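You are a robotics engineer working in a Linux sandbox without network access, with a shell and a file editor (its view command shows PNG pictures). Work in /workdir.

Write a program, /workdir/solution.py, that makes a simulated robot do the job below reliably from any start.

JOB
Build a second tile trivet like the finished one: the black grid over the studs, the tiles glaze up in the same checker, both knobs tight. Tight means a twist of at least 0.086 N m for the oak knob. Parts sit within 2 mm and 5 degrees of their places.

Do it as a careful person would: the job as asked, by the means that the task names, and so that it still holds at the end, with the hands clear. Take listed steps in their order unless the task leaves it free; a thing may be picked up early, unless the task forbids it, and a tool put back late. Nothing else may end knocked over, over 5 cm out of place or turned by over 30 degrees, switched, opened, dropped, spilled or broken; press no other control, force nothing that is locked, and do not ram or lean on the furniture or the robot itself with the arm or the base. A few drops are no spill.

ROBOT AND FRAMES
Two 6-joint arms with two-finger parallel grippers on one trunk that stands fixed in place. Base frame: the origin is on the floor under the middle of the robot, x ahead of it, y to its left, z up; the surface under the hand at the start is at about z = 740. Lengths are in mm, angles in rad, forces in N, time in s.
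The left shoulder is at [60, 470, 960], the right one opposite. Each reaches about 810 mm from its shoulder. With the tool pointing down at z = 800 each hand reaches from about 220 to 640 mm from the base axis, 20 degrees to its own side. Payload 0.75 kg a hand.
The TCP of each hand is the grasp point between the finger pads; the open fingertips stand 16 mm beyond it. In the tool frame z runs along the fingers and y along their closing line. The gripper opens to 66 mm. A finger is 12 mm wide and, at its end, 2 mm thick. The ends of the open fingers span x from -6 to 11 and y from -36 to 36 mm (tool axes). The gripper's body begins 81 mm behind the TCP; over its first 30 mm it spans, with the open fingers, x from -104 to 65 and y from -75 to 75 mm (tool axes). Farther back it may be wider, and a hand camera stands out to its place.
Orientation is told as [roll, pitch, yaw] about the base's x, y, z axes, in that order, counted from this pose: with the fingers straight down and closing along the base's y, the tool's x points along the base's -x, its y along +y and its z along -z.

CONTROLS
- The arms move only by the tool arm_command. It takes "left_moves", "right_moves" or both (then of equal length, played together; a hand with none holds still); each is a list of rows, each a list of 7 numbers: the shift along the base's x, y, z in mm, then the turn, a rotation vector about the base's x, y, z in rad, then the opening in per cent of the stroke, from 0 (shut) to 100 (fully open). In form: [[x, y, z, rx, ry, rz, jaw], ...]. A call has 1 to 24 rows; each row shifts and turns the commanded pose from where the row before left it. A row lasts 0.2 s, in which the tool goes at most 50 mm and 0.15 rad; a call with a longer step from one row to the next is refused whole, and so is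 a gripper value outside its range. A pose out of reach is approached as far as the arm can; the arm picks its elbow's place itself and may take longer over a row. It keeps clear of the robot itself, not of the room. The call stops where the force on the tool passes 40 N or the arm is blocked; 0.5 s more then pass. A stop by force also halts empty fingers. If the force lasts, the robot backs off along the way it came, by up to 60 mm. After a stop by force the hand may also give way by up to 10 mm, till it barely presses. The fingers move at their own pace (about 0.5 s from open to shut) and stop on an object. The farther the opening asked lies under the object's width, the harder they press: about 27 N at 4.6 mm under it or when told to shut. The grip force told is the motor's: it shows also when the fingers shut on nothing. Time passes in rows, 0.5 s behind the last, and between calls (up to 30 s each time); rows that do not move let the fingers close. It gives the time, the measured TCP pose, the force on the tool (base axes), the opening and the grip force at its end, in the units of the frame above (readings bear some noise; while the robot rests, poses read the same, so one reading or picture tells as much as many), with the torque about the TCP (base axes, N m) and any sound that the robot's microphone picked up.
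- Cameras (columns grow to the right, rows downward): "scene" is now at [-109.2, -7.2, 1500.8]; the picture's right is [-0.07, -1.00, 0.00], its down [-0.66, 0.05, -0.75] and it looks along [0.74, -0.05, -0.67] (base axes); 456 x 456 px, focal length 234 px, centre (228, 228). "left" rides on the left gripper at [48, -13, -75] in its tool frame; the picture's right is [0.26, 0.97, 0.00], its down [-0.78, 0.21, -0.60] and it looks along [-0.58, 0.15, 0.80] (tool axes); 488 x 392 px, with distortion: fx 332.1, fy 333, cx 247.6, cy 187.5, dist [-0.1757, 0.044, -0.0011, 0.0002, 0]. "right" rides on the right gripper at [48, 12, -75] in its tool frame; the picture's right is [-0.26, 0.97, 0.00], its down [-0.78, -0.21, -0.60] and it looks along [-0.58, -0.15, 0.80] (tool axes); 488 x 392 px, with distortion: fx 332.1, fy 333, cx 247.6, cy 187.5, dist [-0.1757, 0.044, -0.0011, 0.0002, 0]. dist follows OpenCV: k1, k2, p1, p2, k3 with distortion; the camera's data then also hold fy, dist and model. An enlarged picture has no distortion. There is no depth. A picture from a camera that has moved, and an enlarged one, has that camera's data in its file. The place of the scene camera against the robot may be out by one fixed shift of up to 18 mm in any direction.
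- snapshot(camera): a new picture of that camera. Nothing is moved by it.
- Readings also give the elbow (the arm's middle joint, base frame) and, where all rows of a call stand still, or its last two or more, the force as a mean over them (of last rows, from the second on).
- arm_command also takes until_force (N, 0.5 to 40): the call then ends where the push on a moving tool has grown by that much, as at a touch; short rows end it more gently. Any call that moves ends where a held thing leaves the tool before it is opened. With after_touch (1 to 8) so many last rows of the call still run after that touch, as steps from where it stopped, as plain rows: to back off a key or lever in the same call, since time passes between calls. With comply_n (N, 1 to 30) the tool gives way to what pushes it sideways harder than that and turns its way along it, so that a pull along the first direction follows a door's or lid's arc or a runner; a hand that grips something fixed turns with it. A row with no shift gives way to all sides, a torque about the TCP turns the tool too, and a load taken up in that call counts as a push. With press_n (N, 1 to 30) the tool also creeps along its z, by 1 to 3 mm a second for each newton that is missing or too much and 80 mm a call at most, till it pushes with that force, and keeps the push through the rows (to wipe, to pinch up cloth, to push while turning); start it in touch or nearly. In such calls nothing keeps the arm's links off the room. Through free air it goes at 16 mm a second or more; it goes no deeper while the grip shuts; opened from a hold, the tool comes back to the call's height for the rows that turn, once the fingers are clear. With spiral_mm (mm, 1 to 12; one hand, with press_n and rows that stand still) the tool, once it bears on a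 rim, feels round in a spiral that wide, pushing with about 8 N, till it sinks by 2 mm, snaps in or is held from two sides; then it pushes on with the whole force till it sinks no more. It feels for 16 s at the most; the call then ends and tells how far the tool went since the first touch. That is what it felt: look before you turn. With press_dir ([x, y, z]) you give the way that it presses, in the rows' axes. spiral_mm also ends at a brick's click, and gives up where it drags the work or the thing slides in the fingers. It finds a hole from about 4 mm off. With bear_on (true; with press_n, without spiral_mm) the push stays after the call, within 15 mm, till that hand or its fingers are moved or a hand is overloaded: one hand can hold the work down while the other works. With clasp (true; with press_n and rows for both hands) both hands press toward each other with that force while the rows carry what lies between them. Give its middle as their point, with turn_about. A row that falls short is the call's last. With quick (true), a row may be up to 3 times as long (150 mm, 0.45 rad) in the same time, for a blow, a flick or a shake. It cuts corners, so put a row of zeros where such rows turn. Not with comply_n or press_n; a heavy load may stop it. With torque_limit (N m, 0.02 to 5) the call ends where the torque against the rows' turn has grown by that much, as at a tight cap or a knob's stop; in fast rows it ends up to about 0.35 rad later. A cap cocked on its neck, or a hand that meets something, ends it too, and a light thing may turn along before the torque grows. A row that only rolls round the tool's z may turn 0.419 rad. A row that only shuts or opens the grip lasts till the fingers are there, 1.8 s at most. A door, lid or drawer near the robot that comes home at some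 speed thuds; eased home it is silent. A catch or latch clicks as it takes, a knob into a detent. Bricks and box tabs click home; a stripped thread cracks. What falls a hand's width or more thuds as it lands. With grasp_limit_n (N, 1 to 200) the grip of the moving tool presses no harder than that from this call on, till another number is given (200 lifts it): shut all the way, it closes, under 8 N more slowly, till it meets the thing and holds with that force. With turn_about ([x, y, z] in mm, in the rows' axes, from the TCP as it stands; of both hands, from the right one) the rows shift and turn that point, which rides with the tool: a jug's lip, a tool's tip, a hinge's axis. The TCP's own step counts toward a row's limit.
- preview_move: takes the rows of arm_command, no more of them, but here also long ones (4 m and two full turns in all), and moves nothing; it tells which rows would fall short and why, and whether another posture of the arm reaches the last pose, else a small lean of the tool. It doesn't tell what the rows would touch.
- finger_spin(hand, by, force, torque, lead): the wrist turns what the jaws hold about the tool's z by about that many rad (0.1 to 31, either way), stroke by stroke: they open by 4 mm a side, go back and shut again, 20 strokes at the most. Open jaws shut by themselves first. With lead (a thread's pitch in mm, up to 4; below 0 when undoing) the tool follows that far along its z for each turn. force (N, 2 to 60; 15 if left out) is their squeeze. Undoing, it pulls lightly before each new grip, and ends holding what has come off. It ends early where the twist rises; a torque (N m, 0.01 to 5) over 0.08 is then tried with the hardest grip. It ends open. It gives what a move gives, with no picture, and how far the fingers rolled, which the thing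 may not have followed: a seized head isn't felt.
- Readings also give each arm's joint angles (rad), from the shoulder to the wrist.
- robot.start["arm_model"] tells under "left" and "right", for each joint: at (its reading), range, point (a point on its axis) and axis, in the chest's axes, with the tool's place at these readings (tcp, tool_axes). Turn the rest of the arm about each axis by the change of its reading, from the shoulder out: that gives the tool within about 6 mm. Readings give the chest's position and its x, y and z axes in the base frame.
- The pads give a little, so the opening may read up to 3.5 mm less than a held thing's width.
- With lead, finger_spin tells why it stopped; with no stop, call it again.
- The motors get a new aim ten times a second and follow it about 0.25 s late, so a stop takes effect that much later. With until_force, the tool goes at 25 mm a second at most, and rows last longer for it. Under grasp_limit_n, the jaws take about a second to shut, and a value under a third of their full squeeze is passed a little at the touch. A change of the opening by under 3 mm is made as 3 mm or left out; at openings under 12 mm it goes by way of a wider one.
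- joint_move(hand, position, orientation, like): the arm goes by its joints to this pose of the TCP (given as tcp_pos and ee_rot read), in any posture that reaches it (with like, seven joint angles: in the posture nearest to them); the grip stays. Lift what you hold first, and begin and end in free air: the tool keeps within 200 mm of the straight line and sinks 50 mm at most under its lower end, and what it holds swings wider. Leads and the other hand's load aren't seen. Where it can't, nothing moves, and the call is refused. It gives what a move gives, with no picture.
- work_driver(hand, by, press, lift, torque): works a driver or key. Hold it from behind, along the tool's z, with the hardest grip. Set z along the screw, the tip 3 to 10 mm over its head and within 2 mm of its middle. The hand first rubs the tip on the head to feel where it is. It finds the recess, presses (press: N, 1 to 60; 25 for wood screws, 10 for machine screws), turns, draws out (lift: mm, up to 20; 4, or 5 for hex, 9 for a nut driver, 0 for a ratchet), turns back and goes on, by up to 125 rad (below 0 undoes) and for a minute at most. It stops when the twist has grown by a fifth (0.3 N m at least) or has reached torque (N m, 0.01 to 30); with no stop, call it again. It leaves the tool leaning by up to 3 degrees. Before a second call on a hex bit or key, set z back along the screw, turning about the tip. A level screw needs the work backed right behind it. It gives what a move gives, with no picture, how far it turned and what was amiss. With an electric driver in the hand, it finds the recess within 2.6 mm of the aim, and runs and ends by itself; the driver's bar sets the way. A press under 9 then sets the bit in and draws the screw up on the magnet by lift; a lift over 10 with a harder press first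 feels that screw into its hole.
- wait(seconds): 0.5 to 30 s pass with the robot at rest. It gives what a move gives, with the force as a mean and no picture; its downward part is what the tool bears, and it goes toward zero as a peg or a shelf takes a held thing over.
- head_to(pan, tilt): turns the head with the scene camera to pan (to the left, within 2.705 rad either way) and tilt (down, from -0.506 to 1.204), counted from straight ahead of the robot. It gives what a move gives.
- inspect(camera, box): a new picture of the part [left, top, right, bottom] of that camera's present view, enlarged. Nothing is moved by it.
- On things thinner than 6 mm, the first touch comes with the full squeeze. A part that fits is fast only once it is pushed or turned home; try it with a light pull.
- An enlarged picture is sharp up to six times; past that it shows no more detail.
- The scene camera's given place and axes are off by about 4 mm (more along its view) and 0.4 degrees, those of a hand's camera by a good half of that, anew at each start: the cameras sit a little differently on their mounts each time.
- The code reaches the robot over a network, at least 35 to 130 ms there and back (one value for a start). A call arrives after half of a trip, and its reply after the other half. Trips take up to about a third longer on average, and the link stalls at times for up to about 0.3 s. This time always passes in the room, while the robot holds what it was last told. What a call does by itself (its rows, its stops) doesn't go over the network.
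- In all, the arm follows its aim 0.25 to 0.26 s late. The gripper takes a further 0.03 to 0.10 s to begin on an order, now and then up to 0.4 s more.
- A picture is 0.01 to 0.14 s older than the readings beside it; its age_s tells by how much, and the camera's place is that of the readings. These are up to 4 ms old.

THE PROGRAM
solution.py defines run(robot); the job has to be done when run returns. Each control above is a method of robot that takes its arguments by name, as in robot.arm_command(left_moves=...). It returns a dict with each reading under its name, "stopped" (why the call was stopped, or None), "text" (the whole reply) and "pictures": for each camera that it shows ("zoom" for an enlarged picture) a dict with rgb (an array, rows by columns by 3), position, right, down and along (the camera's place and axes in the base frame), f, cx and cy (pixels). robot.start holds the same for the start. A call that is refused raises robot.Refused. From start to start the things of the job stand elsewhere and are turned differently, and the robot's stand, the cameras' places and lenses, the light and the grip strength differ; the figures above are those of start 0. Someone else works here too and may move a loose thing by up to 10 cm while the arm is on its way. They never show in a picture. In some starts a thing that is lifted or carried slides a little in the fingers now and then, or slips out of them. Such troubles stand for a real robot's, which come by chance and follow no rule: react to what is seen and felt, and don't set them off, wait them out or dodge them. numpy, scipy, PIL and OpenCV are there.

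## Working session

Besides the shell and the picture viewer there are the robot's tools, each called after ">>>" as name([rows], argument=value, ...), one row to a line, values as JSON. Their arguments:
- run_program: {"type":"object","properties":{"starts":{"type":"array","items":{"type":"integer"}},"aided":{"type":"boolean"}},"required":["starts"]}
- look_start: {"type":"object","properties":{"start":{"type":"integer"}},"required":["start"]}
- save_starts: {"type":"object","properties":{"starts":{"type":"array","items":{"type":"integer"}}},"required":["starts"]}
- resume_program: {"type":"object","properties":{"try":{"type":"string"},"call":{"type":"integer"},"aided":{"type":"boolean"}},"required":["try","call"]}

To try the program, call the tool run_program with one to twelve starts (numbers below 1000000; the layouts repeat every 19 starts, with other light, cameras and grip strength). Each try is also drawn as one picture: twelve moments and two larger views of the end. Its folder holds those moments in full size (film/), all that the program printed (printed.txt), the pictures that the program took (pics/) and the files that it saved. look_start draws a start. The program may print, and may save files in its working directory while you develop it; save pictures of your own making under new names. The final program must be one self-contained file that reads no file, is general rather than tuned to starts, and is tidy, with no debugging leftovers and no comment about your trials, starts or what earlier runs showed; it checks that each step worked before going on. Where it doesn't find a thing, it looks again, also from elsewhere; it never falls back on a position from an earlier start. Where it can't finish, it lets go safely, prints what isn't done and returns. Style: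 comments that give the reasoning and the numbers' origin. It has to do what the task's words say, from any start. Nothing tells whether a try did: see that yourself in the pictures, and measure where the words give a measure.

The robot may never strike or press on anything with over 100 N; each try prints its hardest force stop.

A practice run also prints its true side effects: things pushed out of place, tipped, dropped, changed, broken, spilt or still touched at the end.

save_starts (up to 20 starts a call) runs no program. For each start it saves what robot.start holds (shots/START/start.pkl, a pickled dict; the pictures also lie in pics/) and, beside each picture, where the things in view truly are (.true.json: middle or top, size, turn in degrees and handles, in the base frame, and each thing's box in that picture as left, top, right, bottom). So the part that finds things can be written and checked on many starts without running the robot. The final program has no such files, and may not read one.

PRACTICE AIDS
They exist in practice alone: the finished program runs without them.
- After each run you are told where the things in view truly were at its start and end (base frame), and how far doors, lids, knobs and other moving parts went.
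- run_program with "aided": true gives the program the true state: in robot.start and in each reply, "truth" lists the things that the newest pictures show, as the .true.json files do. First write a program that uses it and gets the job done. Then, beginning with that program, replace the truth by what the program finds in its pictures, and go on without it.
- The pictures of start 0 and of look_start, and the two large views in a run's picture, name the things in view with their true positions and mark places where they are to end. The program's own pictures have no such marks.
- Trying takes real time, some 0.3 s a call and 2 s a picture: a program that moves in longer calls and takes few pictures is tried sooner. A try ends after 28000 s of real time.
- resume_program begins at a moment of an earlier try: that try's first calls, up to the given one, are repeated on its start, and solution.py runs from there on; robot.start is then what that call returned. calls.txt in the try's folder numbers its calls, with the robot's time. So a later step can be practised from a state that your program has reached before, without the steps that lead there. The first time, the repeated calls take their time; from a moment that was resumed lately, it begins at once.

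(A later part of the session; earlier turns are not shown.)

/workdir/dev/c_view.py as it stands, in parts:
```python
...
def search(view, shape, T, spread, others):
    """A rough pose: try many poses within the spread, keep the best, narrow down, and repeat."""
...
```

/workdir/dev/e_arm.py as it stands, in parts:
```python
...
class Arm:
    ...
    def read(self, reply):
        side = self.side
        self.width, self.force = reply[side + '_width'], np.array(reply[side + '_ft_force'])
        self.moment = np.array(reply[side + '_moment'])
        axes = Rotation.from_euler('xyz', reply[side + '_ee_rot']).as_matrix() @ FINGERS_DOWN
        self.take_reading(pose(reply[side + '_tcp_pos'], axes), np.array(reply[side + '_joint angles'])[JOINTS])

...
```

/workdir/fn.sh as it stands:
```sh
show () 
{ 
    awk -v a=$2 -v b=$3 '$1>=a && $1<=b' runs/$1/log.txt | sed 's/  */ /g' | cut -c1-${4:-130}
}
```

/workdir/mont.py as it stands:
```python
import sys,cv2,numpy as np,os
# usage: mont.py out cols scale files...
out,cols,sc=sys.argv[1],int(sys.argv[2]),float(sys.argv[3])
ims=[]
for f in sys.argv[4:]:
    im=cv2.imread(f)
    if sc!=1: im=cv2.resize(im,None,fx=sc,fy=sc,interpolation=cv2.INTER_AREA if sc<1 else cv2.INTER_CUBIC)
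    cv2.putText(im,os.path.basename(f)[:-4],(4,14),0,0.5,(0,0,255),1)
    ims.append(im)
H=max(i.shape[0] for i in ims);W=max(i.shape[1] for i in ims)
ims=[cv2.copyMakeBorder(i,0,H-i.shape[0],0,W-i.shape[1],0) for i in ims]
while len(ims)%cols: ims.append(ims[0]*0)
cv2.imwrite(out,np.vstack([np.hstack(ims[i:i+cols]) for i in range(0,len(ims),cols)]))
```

>>> run_program(starts=[25,33,38,27,28,48,51,75])

```text
start 25: the program ran to its end; ended at 1108 s after 614 calls; force stops 0; side effects: none; picture: runs/037_start25/film.png
truly, at the start (base frame, mm): bare oak plinth middle [427.0, 39.0, 758.0], turned 147.0 degrees; black tile grid middle [416.0, -273.0, 764.0], turned -94.0 degrees; green tile middle [376.0, 379.0, 756.0], turned -94.0 degrees; cream tile middle [376.0, 231.0, 756.0], turned -89.0 degrees; green tile middle [376.0, 305.0, 756.0], turned -87.0 degrees; cream tile middle [450.0, 231.0, 756.0], turned -86.0 degrees; green tile middle [450.0, 379.0, 756.0], turned -91.0 degrees; cream tile middle [450.0, 305.0, 756.0], turned -93.0 degrees; green tile middle [524.0, 305.0, 756.0], turned -90.0 degrees; cream tile middle [574.0, 242.0, 753.0], turned -21.0 degrees; green tile middle [524.0, 379.0, 756.0], turned -88.0 degrees; oak knob middle [296.0, -434.0, 756.0], turned -91.0 degrees; oak knob middle [400.0, -465.0, 756.0], turned 80.0 degrees; grid board middle [416.0, -273.0, 750.0], turned -94.0 degrees; tile board middle [450.0, 305.0, 744.0], turned -90.0 degrees
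truly, at the end (base frame, mm): bare oak plinth middle [365.0, 13.0, 758.0], turned 91.0 degrees; black tile grid middle [365.0, 13.0, 762.0], turned 92.0 degrees; green tile middle [423.0, -42.0, 766.0], turned 91.0 degrees; cream tile middle [310.0, 12.0, 766.0], turned -88.0 degrees; green tile middle [420.0, 71.0, 766.0], turned 91.0 degrees; cream tile middle [422.0, 15.0, 766.0], turned -89.0 degrees; green tile middle [308.0, 68.0, 766.0], turned -89.0 degrees; cream tile middle [364.0, 70.0, 766.0], turned 91.0 degrees; green tile middle [311.0, -45.0, 766.0], turned -89.0 degrees; cream tile middle [367.0, -43.0, 766.0], turned -88.0 degrees; green tile middle [365.0, 13.0, 766.0], turned -88.0 degrees; oak knob middle [368.0, -94.0, 781.0], turned -20.0 degrees; oak knob middle [363.0, 120.0, 781.0], turned -126.0 degrees; tile board middle [450.0, 305.0, 744.0], turned -90.0 degrees; grid board middle [416.0, -273.0, 750.0], turned -94.0 degrees
Starting over from a new look: a tile does not lie flat in its pocket
 614  1101 cpu 118

start 33: the program ran to its end; ended at 1166 s after 621 calls; force stops 0; side effects: none; picture: runs/037_start33/film.png
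truly, at the start (base frame, mm): bare oak plinth middle [438.0, 15.0, 758.0], turned 11.0 degrees; black tile grid middle [415.0, -290.0, 764.0], turned -90.0 degrees; green tile middle [384.0, 395.0, 756.0], turned -103.0 degrees; cream tile middle [362.0, 249.0, 756.0], turned -98.0 degrees; green tile middle [373.0, 322.0, 756.0], turned -96.0 degrees; cream tile middle [435.0, 238.0, 756.0], turned -95.0 degrees; green tile middle [457.0, 384.0, 756.0], turned -100.0 degrees; cream tile middle [446.0, 311.0, 756.0], turned -102.0 degrees; green tile middle [519.0, 300.0, 756.0], turned -99.0 degrees; cream tile middle [554.0, 228.0, 754.0], turned 141.0 degrees; green tile middle [530.0, 373.0, 756.0], turned -97.0 degrees; oak knob middle [298.0, -409.0, 756.0], turned 89.0 degrees; oak knob middle [441.0, -461.0, 756.0], turned -152.0 degrees; grid board middle [415.0, -290.0, 750.0], turned -90.0 degrees; tile board middle [446.0, 311.0, 744.0], turned -99.0 degrees
truly, at the end (base frame, mm): bare oak plinth middle [355.0, -14.0, 758.0], turned 86.0 degrees; black tile grid middle [356.0, -14.0, 762.0], turned 86.0 degrees; green tile middle [296.0, -66.0, 766.0], turned -94.0 degrees; cream tile middle [300.0, -10.0, 766.0], turned 176.0 degrees; green tile middle [416.0, 38.0, 766.0], turned 86.0 degrees; cream tile middle [412.0, -18.0, 766.0], turned -94.0 degrees; green tile middle [304.0, 46.0, 766.0], turned 86.0 degrees; cream tile middle [359.0, 42.0, 766.0], turned 176.0 degrees; green tile middle [408.0, -74.0, 766.0], turned 175.0 degrees; cream tile middle [352.0, -70.0, 766.0], turned 86.0 degrees; green tile middle [356.0, -14.0, 766.0], turned -94.0 degrees; oak knob middle [363.0, 93.0, 781.0], turned -124.0 degrees; oak knob middle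 [348.0, -121.0, 781.0], turned -127.0 degrees; grid board middle [415.0, -291.0, 750.0], turned -90.0 degrees; tile board middle [446.0, 311.0, 744.0], turned -99.0 degrees
 621  1159 cpu 107

start 38: the program ran to its end; ended at 1261 s after 661 calls; force stops 0; side effects: none; picture: runs/037_start38/film.png
truly, at the start (base frame, mm): bare oak plinth middle [530.0, 25.0, 758.0], turned -90.0 degrees; black tile grid middle [435.0, -271.0, 764.0], turned -88.0 degrees; green tile middle [450.0, 355.0, 756.0], turned -89.0 degrees; cream tile middle [421.0, 211.0, 754.0], turned -174.0 degrees; green tile middle [457.0, 282.0, 756.0], turned -82.0 degrees; cream tile middle [537.0, 214.0, 756.0], turned -81.0 degrees; green tile middle [524.0, 362.0, 756.0], turned -86.0 degrees; cream tile middle [530.0, 288.0, 756.0], turned -88.0 degrees; green tile middle [604.0, 294.0, 756.0], turned -85.0 degrees; cream tile middle [610.0, 220.0, 756.0], turned -87.0 degrees; green tile middle [598.0, 368.0, 756.0], turned -83.0 degrees; oak knob middle [367.0, -406.0, 765.0], turned -88.0 degrees; oak knob middle [465.0, -475.0, 756.0], turned -131.0 degrees; tile board middle [530.0, 288.0, 744.0], turned -85.0 degrees; grid board middle [435.0, -271.0, 750.0], turned -88.0 degrees
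truly, at the end (base frame, mm): bare oak plinth middle [412.0, 25.0, 758.0], turned -90.0 degrees; black tile grid middle [412.0, 25.0, 762.0], turned 90.0 degrees; green tile middle [357.0, 81.0, 766.0], turned 90.0 degrees; cream tile middle [412.0, 81.0, 766.0], turned -90.0 degrees; green tile middle [413.0, 25.0, 766.0], turned 90.0 degrees; cream tile middle [469.0, 25.0, 766.0], turned -91.0 degrees; green tile middle [469.0, 81.0, 766.0], turned 0.0 degrees; cream tile middle [357.0, 25.0, 766.0], turned 90.0 degrees; green tile middle [468.0, -31.0, 766.0], turned 0.0 degrees; cream tile middle [412.0, -31.0, 766.0], turned 180.0 degrees; green tile middle [356.0, -31.0, 766.0], turned -91.0 degrees; oak knob middle [413.0, 132.0, 781.0], turned 37.0 degrees; oak knob middle [411.0, -82.0, 781.0], turned -55.0 degrees; grid board middle [435.0, -271.0, 750.0], turned -88.0 degrees
 661  1246 cpu 150

start 27: the program ran to its end; ended at 1122 s after 608 calls; force stops 0; side effects: none; picture: runs/037_start27/film.png
truly, at the start (base frame, mm): bare oak plinth middle [446.0, 62.0, 758.0], turned 9.0 degrees; black tile grid middle [421.0, -251.0, 764.0], turned -89.0 degrees; green tile middle [370.0, 406.0, 756.0], turned 117.0 degrees; cream tile middle [381.0, 263.0, 756.0], turned -107.0 degrees; green tile middle [403.0, 337.0, 756.0], turned -78.0 degrees; cream tile middle [488.0, 276.0, 756.0], turned -77.0 degrees; green tile middle [464.0, 422.0, 756.0], turned -82.0 degrees; cream tile middle [476.0, 349.0, 756.0], turned -84.0 degrees; green tile middle [549.0, 361.0, 756.0], turned -81.0 degrees; cream tile middle [561.0, 288.0, 756.0], turned -83.0 degrees; green tile middle [537.0, 434.0, 756.0], turned -79.0 degrees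; oak knob middle [296.0, -416.0, 756.0], turned -67.0 degrees; oak knob middle [466.0, -414.0, 756.0], turned 169.0 degrees; tile board middle [476.0, 349.0, 744.0], turned -81.0 degrees; grid board middle [421.0, -251.0, 750.0], turned -89.0 degrees
truly, at the end (base frame, mm): bare oak plinth middle [358.0, 41.0, 758.0], turned -90.0 degrees; black tile grid middle [359.0, 41.0, 762.0], turned 90.0 degrees; green tile middle [303.0, -16.0, 766.0], turned -90.0 degrees; cream tile middle [415.0, 42.0, 766.0], turned -90.0 degrees; green tile middle [414.0, 98.0, 766.0], turned -180.0 degrees; cream tile middle [303.0, 40.0, 766.0], turned 90.0 degrees; green tile middle [302.0, 96.0, 766.0], turned -179.0 degrees; cream tile middle [358.0, 97.0, 766.0], turned 1.0 degrees; green tile middle [416.0, -15.0, 766.0], turned -90.0 degrees; cream tile middle [360.0, -15.0, 766.0], turned -89.0 degrees; green tile middle [359.0, 41.0, 766.0], turned 0.0 degrees; oak knob middle [359.0, -66.0, 781.0], turned -147.0 degrees; oak knob middle [357.0, 148.0, 781.0], turned -32.0 degrees; tile board middle [476.0, 349.0, 744.0], turned -81.0 degrees; grid board middle [421.0, -251.0, 750.0], turned -89.0 degrees
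 608  1117 cpu 77

start 28: the program ran to its end; ended at 1185 s after 622 calls; force stops 0; side effects: none; picture: runs/037_start28/film.png
truly, at the start (base frame, mm): bare oak plinth middle [484.0, 72.0, 758.0], turned -86.0 degrees; black tile grid middle [387.0, -225.0, 764.0], turned -89.0 degrees; green tile middle [386.0, 436.0, 756.0], turned -98.0 degrees; cream tile middle [375.0, 288.0, 756.0], turned -93.0 degrees; green tile middle [381.0, 362.0, 756.0], turned -91.0 degrees; cream tile middle [449.0, 282.0, 756.0], turned -90.0 degrees; green tile middle [460.0, 430.0, 756.0], turned -95.0 degrees; cream tile middle [454.0, 356.0, 756.0], turned -97.0 degrees; green tile middle [528.0, 350.0, 756.0], turned -94.0 degrees; cream tile middle [592.0, 299.0, 747.0], turned -98.0 degrees; green tile middle [534.0, 424.0, 756.0], turned -92.0 degrees; oak knob middle [317.0, -359.0, 765.0], turned -89.0 degrees; oak knob middle [444.0, -422.0, 756.0], turned -172.0 degrees; grid board middle [387.0, -225.0, 750.0], turned -89.0 degrees; tile board middle [454.0, 356.0, 744.0], turned -94.0 degrees
truly, at the end (base frame, mm): bare oak plinth middle [356.0, 65.0, 758.0], turned -89.0 degrees; black tile grid middle [357.0, 64.0, 762.0], turned 91.0 degrees; green tile middle [414.0, 9.0, 766.0], turned -89.0 degrees; cream tile middle [413.0, 65.0, 766.0], turned -89.0 degrees; green tile middle [302.0, 8.0, 766.0], turned -179.0 degrees; cream tile middle [356.0, 121.0, 766.0], turned -89.0 degrees; green tile middle [357.0, 65.0, 766.0], turned -179.0 degrees; cream tile middle [301.0, 64.0, 766.0], turned -179.0 degrees; green tile middle [412.0, 122.0, 766.0], turned -89.0 degrees; cream tile middle [358.0, 8.0, 766.0], turned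 -89.0 degrees; green tile middle [300.0, 120.0, 766.0], turned -179.0 degrees; oak knob middle [357.0, -42.0, 781.0], turned 19.0 degrees; oak knob middle [355.0, 172.0, 781.0], turned -140.0 degrees; tile board middle [454.0, 356.0, 744.0], turned -94.0 degrees; grid board middle [387.0, -225.0, 750.0], turned -89.0 degrees
Starting over from a new look: the left arm stopped: stopped in row 1 (left hand): the held thing left the tool; the commanded pose is now the measured one
 622  1173 cpu 168

start 48: the program ran to its end; ended at 1074 s after 599 calls; force stops 0; side effects: none; picture: runs/037_start48/film.png
truly, at the start (base frame, mm): bare oak plinth middle [470.0, 74.0, 758.0], turned -2.0 degrees; black tile grid middle [416.0, -195.0, 764.0], turned -87.0 degrees; green tile middle [388.0, 436.0, 756.0], turned -100.0 degrees; cream tile middle [329.0, 298.0, 754.0], turned -82.0 degrees; green tile middle [381.0, 363.0, 756.0], turned -93.0 degrees; cream tile middle [447.0, 281.0, 756.0], turned -92.0 degrees; green tile middle [462.0, 429.0, 756.0], turned -97.0 degrees; cream tile middle [454.0, 355.0, 756.0], turned -99.0 degrees; green tile middle [528.0, 347.0, 756.0], turned -96.0 degrees; cream tile middle [561.0, 271.0, 755.0], turned 66.0 degrees; green tile middle [535.0, 421.0, 756.0], turned -94.0 degrees; oak knob middle [350.0, -330.0, 765.0], turned -87.0 degrees; oak knob middle [333.0, -422.0, 756.0], turned 35.0 degrees; tile board middle [454.0, 355.0, 744.0], turned -96.0 degrees; grid board middle [416.0, -195.0, 750.0], turned -87.0 degrees; blue t-shirt middle [648.0, 654.0, 784.0], its own corners (two of the hem, then the upper outer ends) [[759.0, 658.0, 743.0], [645.0, 655.0, 741.0], [748.0, 725.0, 741.0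], [723.0, 595.0, 741.0]], the middle of its top edge [525.0, 686.0, 743.0], 12% lying open
truly, at the end (base frame, mm): bare oak plinth middle [345.0, 99.0, 758.0], turned -88.0 degrees; black tile grid middle [346.0, 98.0, 762.0], turned 92.0 degrees; green tile middle [404.0, 44.0, 766.0], turned 2.0 degrees; cream tile middle [402.0, 100.0, 766.0], turned 92.0 degrees; green tile middle [291.0, 41.0, 766.0], turned 92.0 degrees; cream tile middle [344.0, 154.0, 766.0], turned -88.0 degrees; green tile middle [288.0, 152.0, 766.0], turned -178.0 degrees; cream tile middle [290.0, 96.0, 766.0], turned -88.0 degrees; green tile middle [346.0, 98.0, 766.0], turned 2.0 degrees; cream tile middle [348.0, 43.0, 766.0], turned 92.0 degrees; green tile middle [400.0, 156.0, 766.0], turned -88.0 degrees; oak knob middle [342.0, 206.0, 781.0], turned -20.0 degrees; oak knob middle [349.0, -8.0, 781.0], turned 147.0 degrees; tile board middle [454.0, 355.0, 744.0], turned -96.0 degrees; grid board middle [416.0, -195.0, 750.0], turned -87.0 degrees
 599  1071 cpu 86

start 51: the program ran to its end; ended at 1209 s after 661 calls; force stops 0; side effects: none; picture: runs/037_start51/film.png
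truly, at the start (base frame, mm): bare oak plinth middle [437.0, 59.0, 758.0], turned 166.0 degrees; black tile grid middle [415.0, -240.0, 764.0], turned -90.0 degrees; green tile middle [376.0, 429.0, 756.0], turned -94.0 degrees; cream tile middle [376.0, 281.0, 756.0], turned -89.0 degrees; green tile middle [376.0, 355.0, 756.0], turned -87.0 degrees; cream tile middle [450.0, 281.0, 756.0], turned -86.0 degrees; green tile middle [450.0, 429.0, 756.0], turned -91.0 degrees; cream tile middle [450.0, 355.0, 756.0], turned -93.0 degrees; green tile middle [524.0, 355.0, 756.0], turned -90.0 degrees; cream tile middle [524.0, 281.0, 756.0], turned -92.0 degrees; green tile middle [524.0, 429.0, 756.0], turned -88.0 degrees; oak knob middle [342.0, -372.0, 765.0], turned -90.0 degrees; oak knob middle [359.0, -420.0, 756.0], turned 82.0 degrees; grid board middle [415.0, -240.0, 750.0], turned -90.0 degrees; tile board middle [450.0, 355.0, 744.0], turned -90.0 degrees
truly, at the end (base frame, mm): bare oak plinth middle [346.0, 56.0, 758.0], turned 92.0 degrees; black tile grid middle [346.0, 56.0, 762.0], turned 92.0 degrees; green tile middle [404.0, 1.0, 766.0], turned -88.0 degrees; cream tile middle [402.0, 57.0, 766.0], turned 92.0 degrees; green tile middle [347.0, 56.0, 766.0], turned 92.0 degrees; cream tile middle [345.0, 112.0, 766.0], turned -88.0 degrees; green tile middle [289.0, 110.0, 766.0], turned -178.0 degrees; cream tile middle [291.0, 54.0, 766.0], turned -178.0 degrees; green tile middle [292.0, -2.0, 766.0], turned -178.0 degrees; cream tile middle [349.0, 0.0, 766.0], turned -88.0 degrees; green tile middle [401.0, 113.0, 766.0], turned -89.0 degrees; oak knob middle [349.0, -51.0, 781.0], turned 36.0 degrees; oak knob middle [343.0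, 163.0, 781.0], turned -157.0 degrees; tile board middle [450.0, 355.0, 744.0], turned -90.0 degrees; grid board middle [415.0, -240.0, 750.0], turned -90.0 degrees
Starting over from a new look: a part is not where it was
Starting over from a new look: a part is not where it was
 661  1205 cpu 108

start 75: the program ran to its end; ended at 1274 s after 749 calls; force stops 0; side effects: none; picture: runs/037_start75/film.png
truly, at the start (base frame, mm): bare oak plinth middle [393.0, 19.0, 758.0], turned -86.0 degrees; black tile grid middle [376.0, -298.0, 764.0], turned -93.0 degrees; green tile middle [326.0, 379.0, 756.0], turned -94.0 degrees; cream tile middle [326.0, 231.0, 756.0], turned -89.0 degrees; green tile middle [326.0, 305.0, 756.0], turned -87.0 degrees; cream tile middle [400.0, 231.0, 756.0], turned -86.0 degrees; green tile middle [400.0, 379.0, 756.0], turned -91.0 degrees; cream tile middle [400.0, 305.0, 756.0], turned -93.0 degrees; green tile middle [474.0, 305.0, 756.0], turned -90.0 degrees; cream tile middle [474.0, 231.0, 756.0], turned -92.0 degrees; green tile middle [474.0, 379.0, 756.0], turned -88.0 degrees; oak knob middle [278.0, -497.0, 756.0], turned -13.0 degrees; oak knob middle [442.0, -433.0, 765.0], turned -93.0 degrees; tile board middle [400.0, 305.0, 744.0], turned -90.0 degrees; grid board middle [376.0, -298.0, 750.0], turned -93.0 degrees
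truly, at the end (base frame, mm): bare oak plinth middle [328.0, 8.0, 758.0], turned -90.0 degrees; black tile grid middle [328.0, 8.0, 762.0], turned 90.0 degrees; green tile middle [384.0, -48.0, 766.0], turned -90.0 degrees; cream tile middle [272.0, 8.0, 766.0], turned -90.0 degrees; green tile middle [272.0, -48.0, 766.0], turned 0.0 degrees; cream tile middle [329.0, 65.0, 766.0], turned 90.0 degrees; green tile middle [329.0, 8.0, 766.0], turned 180.0 degrees; cream tile middle [328.0, -48.0, 766.0], turned -90.0 degrees; green tile middle [384.0, 64.0, 766.0], turned 180.0 degrees; cream tile middle [385.0, 8.0, 766.0], turned -90.0 degrees; green tile middle [272.0, 64.0, 766.0], turned -90.0 degrees; oak knob middle [327.0, -99.0, 781.0], turned -43.0 degrees; oak knob middle [328.0, 115.0, 781.0], turned -33.0 degrees; grid board middle [376.0, -298.0, 750.0], turned -93.0 degrees; tile board middle [400.0, 305.0, 744.0], turned -90.0 degrees; red napkin middle [569.0, -509.0, 758.0], its own corners [[564.0, -594.0, 741.0], [482.0, -475.0, 741.0], [512.0, -463.0, 741.0], [668.0, -476.0, 741.0]], 29% lying open
Starting over from a new look: the right arm stopped: stopped in row 5 (right hand): the held thing left the tool; the commanded pose is now the measured one
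Starting over from a new look: a tile does not lie flat in its pocket
Starting over from a new look: the left arm stopped: stopped in row 5 (left hand): the held thing left the tool; the commanded pose is now the measured one
 749  1271 cpu 113
```

```bash
cd /workdir; cat > grips.py <<'E'
import re,glob,sys,numpy as np
first=[];last=[];n=[]
for f in sorted(sum((glob.glob(f'/workdir/runs/{r}_start*/log.txt') for r in sys.argv[1:]),[])):
    L=open(f).read().split('\n'); cur=None; s=f.split('/')[3]
    for i,l in enumerate(L):
        if 'mend_grip' in l: cur=[]; s+=' |'
        m=re.search(r'see (green|cream) (\S+) .* held \[\s*([-\d.]+)\s+([-\d.]+)\s+([-\d.]+)\s*\] yaw\S+ tilt([\d.]+)',l)
        if m and cur is not None:
            x,y,z,t=[float(v) for v in m.groups()[2:]]; a=np.radians(180-t)
            low=min(z-16*np.cos(a)+c*np.sin(a)*np.sign(x-2) for c in(-1.35,8.5)); cur.append(low); s+=f' {low:.1f}'
        if 'travel' in l and cur is not None: s+=' >'
        m=re.search(r'slide_in: (\w+) \[\s*(\S+)\s+(\S+)\s+([-\d.]+)',l)
        if m: s+=f' {m[1][0]}{float(m[4]):.1f}'; cur=None
        if 'slide_in [' in l: cur=None
        if 'TROUBLE' in l: s+=' TROUBLE@'+l.split()[0]; cur=None
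    print(s)
E
python3 grips.py 037
```

```text
037_start25 | 6.1 > 6.8 T0.8 TROUBLE@101 | 7.0 > 7.1 T0.2 | 7.1 > 7.1 T1.2 | 8.5 > 8.0 T-1.7 | 7.2 > 7.1 T-0.4 | 7.5 > 6.5 T1.0 | 9.8 7.5 > 6.8 T0.5 | 6.6 > 6.5 T1.3 | 8.7 > 7.2 T-0.3
037_start27 | 7.6 > 7.4 T0.0 | 7.1 > 6.9 T-0.1 | 7.8 > 7.8 T0.3 | 7.0 > 6.3 T-0.5 | 4.9 6.2 > 5.7 T-0.1 | 7.0 > 6.7 T-0.3 | 8.1 > 7.8 T-0.2 | 9.4 7.7 > 7.4 T-0.2 | 8.8 > 8.2 T-0.0
037_start28 | 9.5 7.2 > 7.0 T0.2 | 8.4 > 8.3 T-0.1 | 8.8 > 8.7 T0.7 | 9.2 > 9.2 T-0.1 | 8.8 > 8.5 T-0.2 | 9.4 7.3 > 8.9 T-5.8 | 8.7 TROUBLE@218 | 8.1 > 7.5 T0.1 | 9.1 > 9.0 T0.0 | 9.3 6.7 > 5.9 T0.3
037_start33 | 8.6 > 8.7 T-0.9 | 9.0 > 9.2 T-0.1 | 9.1 > 9.3 T0.1 | 8.2 > 7.6 T-0.6 | 9.5 6.1 > 6.2 T-0.7 | 7.5 > 7.5 T0.0 | 8.0 > 7.7 T-0.0 | 8.9 > 8.8 T-0.3 | 7.2 > 7.3 > | 5.3 5.9 > 6.9 T-3.1
037_start38 | 7.3 > 6.8 T-0.5 | 7.8 > 7.7 T-0.2 | 7.5 > 7.7 T-0.3 | 8.0 > 9.4 T-0.2 | 7.1 > 5.9 T0.6 | 7.4 > 6.9 T0.2 | 7.2 > 6.9 T-0.3 | 8.8 > 8.7 T-0.3 | 3.4 7.7 > 8.2 > | 9.1 > 9.0 T-0.2
037_start48 | 8.6 > 8.1 T-1.5 | 8.3 > 8.3 T0.2 | 6.9 > 6.7 T-0.1 | 5.6 > 5.4 T1.3 | 7.0 > 7.2 T0.2 | 8.0 > 7.7 T-1.4 | 8.6 > 8.1 T-0.2 | 0.6 8.8 > 8.7 T1.5 | 7.6 > 7.4 T-1.0
037_start51 | 7.6 > 7.3 T0.5 | 7.1 > 7.2 T0.5 | 7.3 > 7.1 T0.9 | 7.2 > 6.5 T0.1 TROUBLE@239 | 7.2 > 7.3 T-1.0 | 7.7 > 7.0 T-1.2 | 7.5 > 7.5 T0.6 TROUBLE@318 | 6.8 > 6.6 T0.3 | 9.1 > 7.9 T-0.0
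037_start75 TROUBLE@47 | 6.5 > 7.0 T0.7 TROUBLE@118 | 7.0 > 10.7 T0.8 | 8.0 > 8.2 T1.1 | 6.7 > 5.9 T-0.3 | 7.6 > 7.6 T0.6 | 7.5 TROUBLE@229 | 6.7 > 6.9 T-0.5 | 6.4 > 6.3 T0.8 | 8.6 > 7.8 T0.5 | 7.8 > 7.1 T0.1
```

```bash
cd /workdir && . ./fn.sh; show 037_start28 186 232 150 | grep -v "check head"; echo; show 037_start75 38 62 150 | grep -v "check head";  echo; show 037_start75 112 140 150| grep -v "check head"; echo; show 037_start75 222 245 150 | grep -v "check head"
```

```text
 186 340 settle: True miss[ 1.5 -0.4 1.9] [-0.1 -0.3 -0.1] F[ 2. -1. 4.]
 187 342 grip: 0 -> 38.9
 187 342 mend_grip 
 188 342 see green 0.94 d0.8/0.6 held [ 6.6 -0.1 25.4] yaw-179.4 tilt170.2
 189 343 grip: 54 -> 53.8
 189 343 grab left green tilt-9 q[ 0.45 0.4 2.13 -0.23 0.63 -0.93]
 190 344 settle: True miss[0.3 0.3 1. ] [ 0.2 -0.3 0.2] F[ 3. -1. 4.]
 191 345 grip: 0 -> 38.9
 192 345 see green 0.96 d0.6/0.4 held [ 5.9 -0.1 23.3] yaw-179.8 tilt170.0
 195 354 travel: left miss[-0.2 1.4 -1.7] [ 0.3 0.5 -0.1] F[-5. 13. 0.]
 196 354 see green 1.00 d1.6/0.5 held [ 6.1 0.2 24.9] yaw-180.0 tilt169.6
 196 354 see grid 1.00 d3.8/0.5 [354.2 64.9 760.1] yaw-87.9 tilt0.4
 196 354 slide_in [[ -0. 1.
 199 357 see green 0.97 d9.2/1.2 held [ 3.2 -1.2 33.8] yaw-179.9 tilt170.7
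 199 357 see grid 0.89 d0.2/0.1 [354.2 64.9 760.1] yaw-87.8 tilt0.4
 201 359 settle: True miss[ 0.6 0.4 -0.4] [ 0.1 0.3 -0.1] F[ 4. -6. -3.]
 204 368 see green 0.80 d0.9/0.7 held [ 3.1 -1.6 34.5] yaw-179.6 tilt170.1
 204 368 see grid 0.82 d2.0/0.4 [354.1 63.5 760.1] yaw-87.5 tilt0.4
 204 368 slide_in: True [ 2.89 0.56 -5.75]
 204 368 release at [297.7 4.3 754.2] yaw-178.0 tilt0.9
 205 369 grip: 48 -> 47.9
 207 371 see grid 0.90 d1.9/0.2 [354. 64.3 760.1] yaw-87.4 tilt0.4
 207 371 check hand (1, -1) True 0.93 xy0.9 z0.1 t1.1 y0.2 
 207 371 set_tile (0, 1)
 209 379 travel: left miss[ 1.1 -2.8 1.4] [ 0.1 -0.5 -0.6] F[ 8. -7. -3.]
 210 379 stance cream 0.95 off[-9. 2. 5.] [372.8 290.9 749.9] yaw-2.5 tilt0.0 
 212 382 see cream 0.95 d1.6/0.2 [372.6 289.7 749.2] yaw-92.7 tilt0.1
 212 382 grab left cream tilt-10 q[ 0.63 0.39 2. -0.18 0.79 -0.83]
 213 383 settle: True miss[0.1 0.1 1.2] [ 0.3 0.2 -0. ] F[-6. 6. 4.]
 214 385 grip: 0 -> 38.9
 214 385 mend_grip 
 215 385 see cream 1.00 d1.1/0.7 held [ 6.3 0.1 24.7] yaw180.0 tilt169.7
 218 393 >> arm_command stopped in row 1 (left hand): the held thing left the tool; the commanded pose is now the measured one
 218 393 TROUBLE the left arm stopped: stopped in row 1 (left hand): the held thing left the tool; the commanded pose is now the measured one
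 219 394 release at [413.6 90.1 799.9] yaw-168.8 tilt0.6
 220 395 grip: 48 -> 47.9
 221 397 take_stock 
 231 400 see grid 0.92 d4.0/0.7 [355.9 67.7 760.1] yaw-88.1 tilt0.4
 232 400 see grid 0.92 d0.1/0.0 [355.9 67.7 760.1] yaw-88.1 tilt0.4
 232 400 take_stock: edge 252.0 on True filled 6 loose c[587 302 745]0.98 c[437 95 736]0.96 g[387 441 745]0.79 k[ 452 -420 738]0.95 k[ 327 -361 739]0.
 232 400 gather 3

 38 56 see plinth 0.89 d22.6/1.8 [331.7 3.2 740. ] yaw-87.9 tilt0.1
 39 59 travel: right miss[-0.5 -1.1 -1.1] [-0. 0.1 -0.3] F[-6. -8. 2.]
 40 59 see plinth 0.58 d3.1/0.2 [331.1 3.5 740. ] yaw-88.1 tilt0.1
 41 65 travel: right miss[ 1.7 -0.9 -0.6] [-0.2 -0. 0.3] F[11. 7. -2.]
 42 65 see grid 0.55 d2.9/0.2 [ 378.6 -298.5 761.5] yaw86.8 tilt0.1
 44 67 see grid 0.43 d0.0/0.0 [ 378.6 -298.5 761.5] yaw86.8 tilt0.1
 44 67 see grid 0.96 d9.2/0.1 [ 378.2 -307.6 761.5] yaw86.8 tilt0.1
 44 67 grab right grid tilt0 q[0.57 0.4 1.96 0.03 0.78 0.61]
 45 68 settle: True miss[-0.2 1.5 1.4] [ 0.1 -0.1 0. ] F[2. 2. 4.]
 46 69 grip: 0 -> 14.4
 47 71 >> arm_command stopped in row 5 (right hand): the held thing left the tool; the commanded pose is now the measured one
 47 71 TROUBLE the right arm stopped: stopped in row 5 (right hand): the held thing left the tool; the commanded pose is now the measured one
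 48 72 release at [ 379.8 -306.6 789.9] yaw86.8 tilt0.3
 49 73 grip: 23 -> 23.0
 50 75 take_stock 
 60 77 see plinth 0.96 d1.3/0.2 [331.2 5.2 740. ] yaw-88.2 tilt0.1
 60 77 see grid 0.99 d1.0/1.4 [ 378.8 -297.7 761.3] yaw86.6 tilt0.1
 60 77 take_stock: edge 230.0 on False filled 0 loose g[485 307 745]0.99 g[335 307 744]0.98 c[482 232 747]0.98 c[334 232 744]0.97 c[410 308 743]0.97 c
 60 77 lay_grid 
 62 92 travel: right miss[-0.6 -0. -0.2] [0. 0. 0.2] F[-1. -2. 2.]

 112 173 settle: True miss[-0.7 0.2 -0.6] [ 0.2 0. -0.3] F[-3. 5. 2.]
 115 182 see green 0.98 d0.9/0.4 held [ 3.7 -0.4 21.8] yaw-179.3 tilt178.5
 115 182 see grid 0.95 d2.0/0.2 [330.1 10.9 760.1] yaw-89.0 tilt0.1
 115 182 slide_in: True [0.03 0.04 0.65]
 115 182 release at [273. 66. 760.8] yaw1.4 tilt0.4
 116 183 grip: 48 -> 48.0
 118 185 see grid 0.98 d0.8/0.1 [330. 10.8 760.2] yaw-88.8 tilt0.1
 118 185 check hand (-1, -1) False 0.89 xy2.6 z2.4 t0.9 y1.0 
 118 185 TROUBLE a tile does not lie flat in its pocket
 118 185 take_stock 
 128 189 see grid 0.96 d0.7/0.2 [329.4 10.9 760.2] yaw-89.0 tilt0.1
 130 189 see grid 0.95 d0.3/0.1 [329.3 10.8 760.3] yaw-89.0 tilt0.2
 130 189 take_stock: edge 230.0 on True filled 1 loose g[485 309 746]0.99 c[483 235 746]0.99 c[335 235 745]0.98 c[410 235 745]0.98 g[335 309 746]0.97 
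 130 189 gather 8
 130 189 gather: g[485 309 753]t0 c[483 235 753]t0 c[335 235 752]t0 c[410 235 751]t0 g[335 309 753]t0 c[411 310 751]t0 g[336 385 751]t0 g[411 385 752]
 130 189 set_tile (-1, 0)
 132 202 travel: left miss[-1.3 -0.3 -1.4] [ 0.2 0.3 -0.2] F[-7. 5. 2.]
 133 202 stance cream 0.93 off[-7. -0. 7.] [402.9 234.9 751.3] yaw3.8 tilt0.1 
 135 204 see cream 0.89 d0.4/0.1 [403.1 234.9 751.1] yaw3.9 tilt0.1
 135 204 grab left cream tilt0 q[0.6 0.48 1.82 0.02 0.84 0.65]
 137 207 settle: True miss[ 0. -0.2 0.2] [ 0.1 -0.1 -0.1] F[ 3. -3. 2.]
 138 208 grip: 0 -> 38.6
 138 208 mend_grip 
 139 208 see cream 0.93 d0.3/0.2 held [ 3.2 0. 23. ] yaw-179.9 tilt179.8

 222 360 travel: left miss[ 0.6 -2. 5.7] [-0.1 -0.1 -0.4] F[ 9. -5. -2.]
 223 360 stance green 0.89 off[-8. -0. 3.] [327.1 309. 748.8] yaw3.0 tilt0.0 
 225 362 see green 0.94 d1.2/0.1 [327.9 308.8 748.5] yaw-87.0 tilt0.1
 225 362 grab left green tilt-10 q[ 0.64 0.3 2.16 -0.15 0.8 -0.78]
 226 364 settle: True miss[-0.6 0.7 0.6] [-0.1 -0. 0.2] F[-5. 4. 4.]
 227 365 grip: 0 -> 38.6
 227 365 mend_grip 
 228 365 see green 0.93 d0.7/0.4 held [ 5.3 -0.2 23.5] yaw-179.7 tilt170.1
 229 368 >> arm_command stopped in row 5 (left hand): the held thing left the tool; the commanded pose is now the measured one
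 229 368 TROUBLE the left arm stopped: stopped in row 5 (left hand): the held thing left the tool; the commanded pose is now the measured one
 230 369 release at [331.4 308.1 780.1] yaw-86.7 tilt0.4
 231 370 grip: 48 -> 48.0
 232 371 take_stock 
 242 374 see grid 1.00 d1.3/0.3 [329.8 9.9 760.4] yaw-89.3 tilt0.2
 244 374 see grid 1.00 d0.1/0.0 [329.8 9.9 760.4] yaw-89.3 tilt0.2
 244 374 take_stock: edge 228.0 on True filled 5 loose c[481 235 747]0.98 c[408 311 745]0.91 g[334 309 746]0.86 g[334 385 744]0.81 k[ 279 -490 773]0.9
 244 374 gather 4
 244 374 gather: c[481 235 754]t0 c[408 311 752]t0 g[334 309 753]t0 g[334 385 751]t0
 244 374 set_tile (1, -1)
```

```bash
cd /workdir && python3 mont.py /tmp/m.png 3 1.0 runs/037_start28/d0196.jpg runs/037_start28/d0199.jpg runs/037_start28/d0204.jpg runs/037_start75/d0042.jpg runs/037_start75/d0044.jpg runs/037_start75/d0118.jpg; cat dev/c_view.py
```

```text
# ---------------------------------------------------------------- pictures

OUT_OF_VIEW = -1.0      # the support of a fit where too little of the shape shows to tell


class View:
    """One picture with its lens."""

    def __init__(self, picture):
        axes = np.array([picture['right'], picture['down'], picture['along']]).T
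        self.told = pose(picture['position'], square_up(axes))
        self.focal = np.array([picture['f'], picture.get('fy', picture['f'])])
        self.centre = np.array([picture['cx'], picture['cy']]) - 0.5   # OpenCV counts from pixel middles
        self.lens = picture.get('dist')
        self.colour = cv2.GaussianBlur(picture['rgb'].astype(np.float32), (0, 0), 0.7)
        self.log = np.log(self.colour + 10)     # the 10 keeps the grain of black things small
        self.free = np.zeros(self.colour.shape[:2], np.uint8)
        self.free[3:-3, 3:-3] = 1

    def pixels(self, points):
        depth = np.maximum(points[..., 2], 1.0)
        x, y = points[..., 0] / depth, points[..., 1] / depth
        if self.lens is not None:
            k1, k2, p1, p2, k3 = self.lens
            r = x * x + y * y
            gain = 1 + r * (k1 + r * (k2 + r * k3))
            x, y = (x * gain + 2 * p1 * x * y + p2 * (r + 2 * x * x),
                    y * gain + 2 * p2 * x * y + p1 * (r + 2 * y * y))
        return np.clip(np.stack([x, y], -1) * self.focal + self.centre, -9000, 9000)

    def cover(self, points, margin):
        """Leave out what a convex thing with these corners covers."""
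        hull = cv2.convexHull(self.pixels(points).round().astype(np.int32))
        cv2.fillConvexPoly(self.free, hull, 0)
        cv2.polylines(self.free, [hull], True, 0, 2 * margin)


def sample(image, pixels, method=cv2.INTER_LINEAR):
    """The image at a table of pixels."""
    return cv2.remap(image, pixels.astype(np.float32), None, method, borderMode=cv2.BORDER_REPLICATE)


def difference(step):
    """The size of a step in colour. Hue counts more than brightness, which shadows change too."""
    grey = step.mean(-1, keepdims=True)
    return norm(grey + 2.5 * (step - grey))


class Outline:
    """What a camera should see of a shape that stands at the pose T in the camera's frame."""

    def __init__(self, view, shape, T, others):
        eye = inv(T)[:3, 3]
        points, tangent, out, rim, own = shape.outline(eye)
        shown = ~shape.hides(points, eye, own)
        for other, place in others:
            into = inv(place) @ T
            shown &= ~other.hides(apply(into, points), apply(into, eye))
        self.lever, tangent, out = (v[shown] @ T[:3, :3].T for v in (points, tangent, out))
        self.rim = rim[shown]
        points = self.lever + T[:3, 3]
        self.pixels = view.pixels(points)
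        lens = np.stack([view.pixels(points + 0.01 * way) - self.pixels for way in np.eye(3)], -1) / 0.01
        self.tangent = unit(np.einsum('nij,nj->ni', lens, tangent))
        self.normal = self.tangent @ [[0, 1], [-1, 0]]
        self.normal *= np.sign(np.einsum('ni,nij,nj->n', self.normal, lens, out))[:, None]
        pull = np.einsum('ni,nij->nj', self.normal, lens)
        self.slope = np.c_[pull, np.cross(self.lever, pull)]   # pixels outward per unit of twist


def contrast(view, shape, pixels, normal, rim, reach):
    """For each trial (a row of pixels), how well its edges part the shape from its surroundings."""
    low = np.clip(pixels.min((0, 1)) - 3 * reach, 0, np.array(view.free.shape[::-1]) - 1).astype(int)
    high = np.maximum(pixels.max((0, 1)) + 3 * reach, low + 1).astype(int)
    image = view.log[low[1]:high[1], low[0]:high[0]]
    image = cv2.GaussianBlur(image if shape.tint is None else image @ np.float32(shape.tint), (0, 0), reach / 3)
    step = sample(image, pixels - low - reach * normal) - sample(image, pixels - low + reach * normal)
    score = np.tanh(difference(step) / 0.2) if shape.tint is None else np.tanh(step / 0.4) * rim
    return (score * sample(view.free, pixels, cv2.INTER_NEAREST)).mean(1)


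def search(view, shape, T, spread, others):
    """A rough pose: try many poses within the spread, keep the best, narrow down, and repeat."""
    random = np.random.default_rng(0)
    root = np.linalg.cholesky(spread)
    mean, width = np.zeros(6), 1.3 * np.eye(6)
    for _ in range(12):
        centre = nudged(T, root @ mean)
        seen = Outline(view, shape, centre, others)
        if len(seen.pixels) < 8:
            break
        doubt = np.median(norm(seen.slope @ root @ width))
        if doubt < 1.0:
            break
        trials = mean + random.standard_normal((500, 6)) @ width.T
        twists = (trials - mean) @ root.T
        few = slice(None, None, 1 + len(seen.pixels) // 160)
        points = seen.lever[few] @ rot(-twists[:, 3:]) + (centre[:3, 3] + twists[:, :3])[:, None]
        reach = np.clip(0.7 * doubt, 2.0, max(2.0, 0.3 * shape.narrowest * view.focal[0] / T[2, 3]))
        score = contrast(view, shape, view.pixels(points), seen.normal[few], seen.rim[few], reach)
        best = trials[np.argsort(0.004 * dot(trials, trials) - score)[:30]]
        mean, width = best.mean(0), np.linalg.cholesky(np.cov(best.T) + 0.05 * width @ width.T)
    return nudged(T, root @ mean)


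def find_edges(view, shape, seen, reach):
    """Along each sample's normal: how far off the likeliest edge lies, and how much it counts."""
    steps = np.arange(-2 * reach - 1, 2 * reach + 1.1, 0.5)
    line = seen.pixels[:, None] + steps[:, None] * seen.normal[:, None]
    profile = sum(sample(view.colour, line + k * seen.tangent[:, None], cv2.INTER_CUBIC)
                  for k in (-3, -1.5, 0, 1.5, 3)) / 5
    strength = difference(profile[:, 2:] - profile[:, :-2])
    before, here, after = strength[:, :-2], strength[:, 1:-1], strength[:, 2:]
    # Grain makes steps of about 2 levels a pixel; from 10 on an edge is a plain one.
    worth = (here >= before) * (here > after) * here ** 2 / (here ** 2 + 6.0 ** 2)
    if shape.tint is not None:
        tinted = np.log(np.maximum(profile, 0) + 10) @ shape.tint
        # The tint falls across the shape's outline, but hardly across a shadow's.
        worth *= np.where(seen.rim[:, None], np.clip((tinted[:, :-4] - tinted[:, 4:]) / 0.05, 0.2, 1.0), 1.0)
    rows = np.arange(len(worth))
    k = (worth * np.exp(-0.5 * (steps[2:-2] / reach) ** 2)).argmax(1)
    a, b, c = before[rows, k], here[rows, k], after[rows, k]
    offset = steps[k + 2] + np.clip(0.25 * (a - c) / np.minimum(a - 2 * b + c, -1e-6), -0.25, 0.25)
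    free = sample(view.free, seen.pixels[:, None], cv2.INTER_NEAREST)[:, 0] > 0
    return offset, worth[rows, k] * free, free


def match(view, shape, T, spread, others):
    """Fit a shape's edges to a picture, starting from the pose T with the covariance spread.

    Gives the pose, its covariance and its support: the share of the outline in view that lies on edges.
    """
    fitted, prior = search(view, shape, T, spread, others), np.linalg.inv(spread)
    for reach in (3.0, 3.0, 2.0, 1.5, 1.5):
        seen = Outline(view, shape, fitted, others)
        if len(seen.pixels) < 12:
            return T, spread, OUT_OF_VIEW
        offset, worth, free = find_edges(view, shape, seen, reach)
        if free.sum() < 12:
            return T, spread, OUT_OF_VIEW
        # A crease is a soft change of shade, less sure than a silhouette. Samples on one edge share
        # their errors, so that many of them count as about 30 with half a pixel of noise each.
        weight = np.where(seen.rim, 1.0, 0.25) * free
        trust = worth * weight * min(1.0, 30 / free.sum()) / 0.5 ** 2
        twist, back = np.zeros(6), twist_between(fitted, T)
        for _ in range(4):
            miss = offset - seen.slope @ twist
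            weighted = seen.slope.T * (trust / (1 + (miss / (0.4 * reach)) ** 2))
            information = weighted @ seen.slope + prior
            twist = np.linalg.solve(information, weighted @ offset + prior @ back)
        fitted = nudged(fitted, twist)
    near = abs(miss) < max(1.0, 0.5 * view.focal[0] / fitted[2, 3])     # the shapes are true to half a mm
    support = np.average(np.minimum(2 * worth, 1) * near, weights=weight)
    return fitted, np.linalg.inv(information), support


Sighting = namedtuple('Sighting', 'shape pose support')


def try_pose(view, eye, shape, T, sigmas, others=()):
    """Match a shape near the pose T in the picture of a camera at eye; all in the base frame."""
    into = inv(eye)
    turn = np.kron(np.eye(2), into[:3, :3])
    fitted, _, support = match(view, shape, into @ T, turn @ np.diag(np.square(sigmas)) @ turn.T,
                               [(other.shape, into @ other.pose) for other in others])
    return Sighting(shape, eye @ fitted, support)


def tipped(angle, count, period=2 * np.pi):
    """Axes that are tipped over by an angle, in so many directions."""
    return [rot(UP * period * k / count) @ rot(LEFT * angle) for k in range(count)]


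# Ways to stand, the likeliest first: the axes to try, the doubt in their tilt and yaw, and a bonus.
# A knob stands on its stem, rocks on its dome, or lies on the rims of its head and stem.
KNOB_STANCES = [([np.eye(3)], 0.005, 0.01, 0.18), (tipped(np.pi, 1), 0.1, 0.01, 0.03), (tipped(1.3, 8), 0.12, 0.25, 0.0)]
# A tile lies flat or leans from a board to the table; once it has fallen, it may stand on edge or lean steeply.
TILE_STANCES = [(tipped(0, 3, QUARTER), 0.005, 0.2, 0.07), (tipped(0.3, 12), 0.1, 0.2, 0.0),
                (tipped(QUARTER, 6, np.pi), 0.01, 0.2, 0.03), (tipped(0.7, 12) + tipped(1.15, 12), 0.15, 0.2, -0.04)]


def best_stance(view, eye, shape, stances, middles, others=(), doubt=4.0, judge=lambda seen: seen):
    """Find how a tile or knob stands whose middle lies within about so many mm of one of these points."""
    tries = []
    for group, tilt, yaw, bonus in stances:
        for start in (pose(middle, axes) @ pose(-centre_of(shape)) for middle in middles for axes in group):
            seen = try_pose(view, eye, shape, start, lying(doubt, yaw, doubt, tilt), others)
            if tilt_of(seen.pose) >= 0.6 * tilt_of(start):      # else it is an earlier stance again
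                seen = judge(seen)
                tries.append((seen.support + bonus, seen))
        score, best = max(tries, key=lambda entry: entry[0])
        if score > 0.93:
            break
    return best


def stances_of(shape):
    return KNOB_STANCES if shape is KNOB_SHAPE else TILE_STANCES


def centre_of(shape):
    return UP * (KNOB_TOP if shape is KNOB_SHAPE else TILE_TOP) / 2


def middle_of(part):
    return apply(part.pose, centre_of(part.shape))


def facing(part, way):
    """A tile's outline is the same either way up: this is the one with its glaze toward that way."""
    if part.shape is KNOB_SHAPE or part.pose[:3, 2] @ way > 0:
        return part
    return part._replace(pose=part.pose @ pose(UP * TILE_TOP, rot(LEFT * np.pi)))


def upright(part):
    """Whether a part can go to its place in one grasp: the hand leans by half a radian at the most."""
    return tilt_of(part.pose) < 0.55
```

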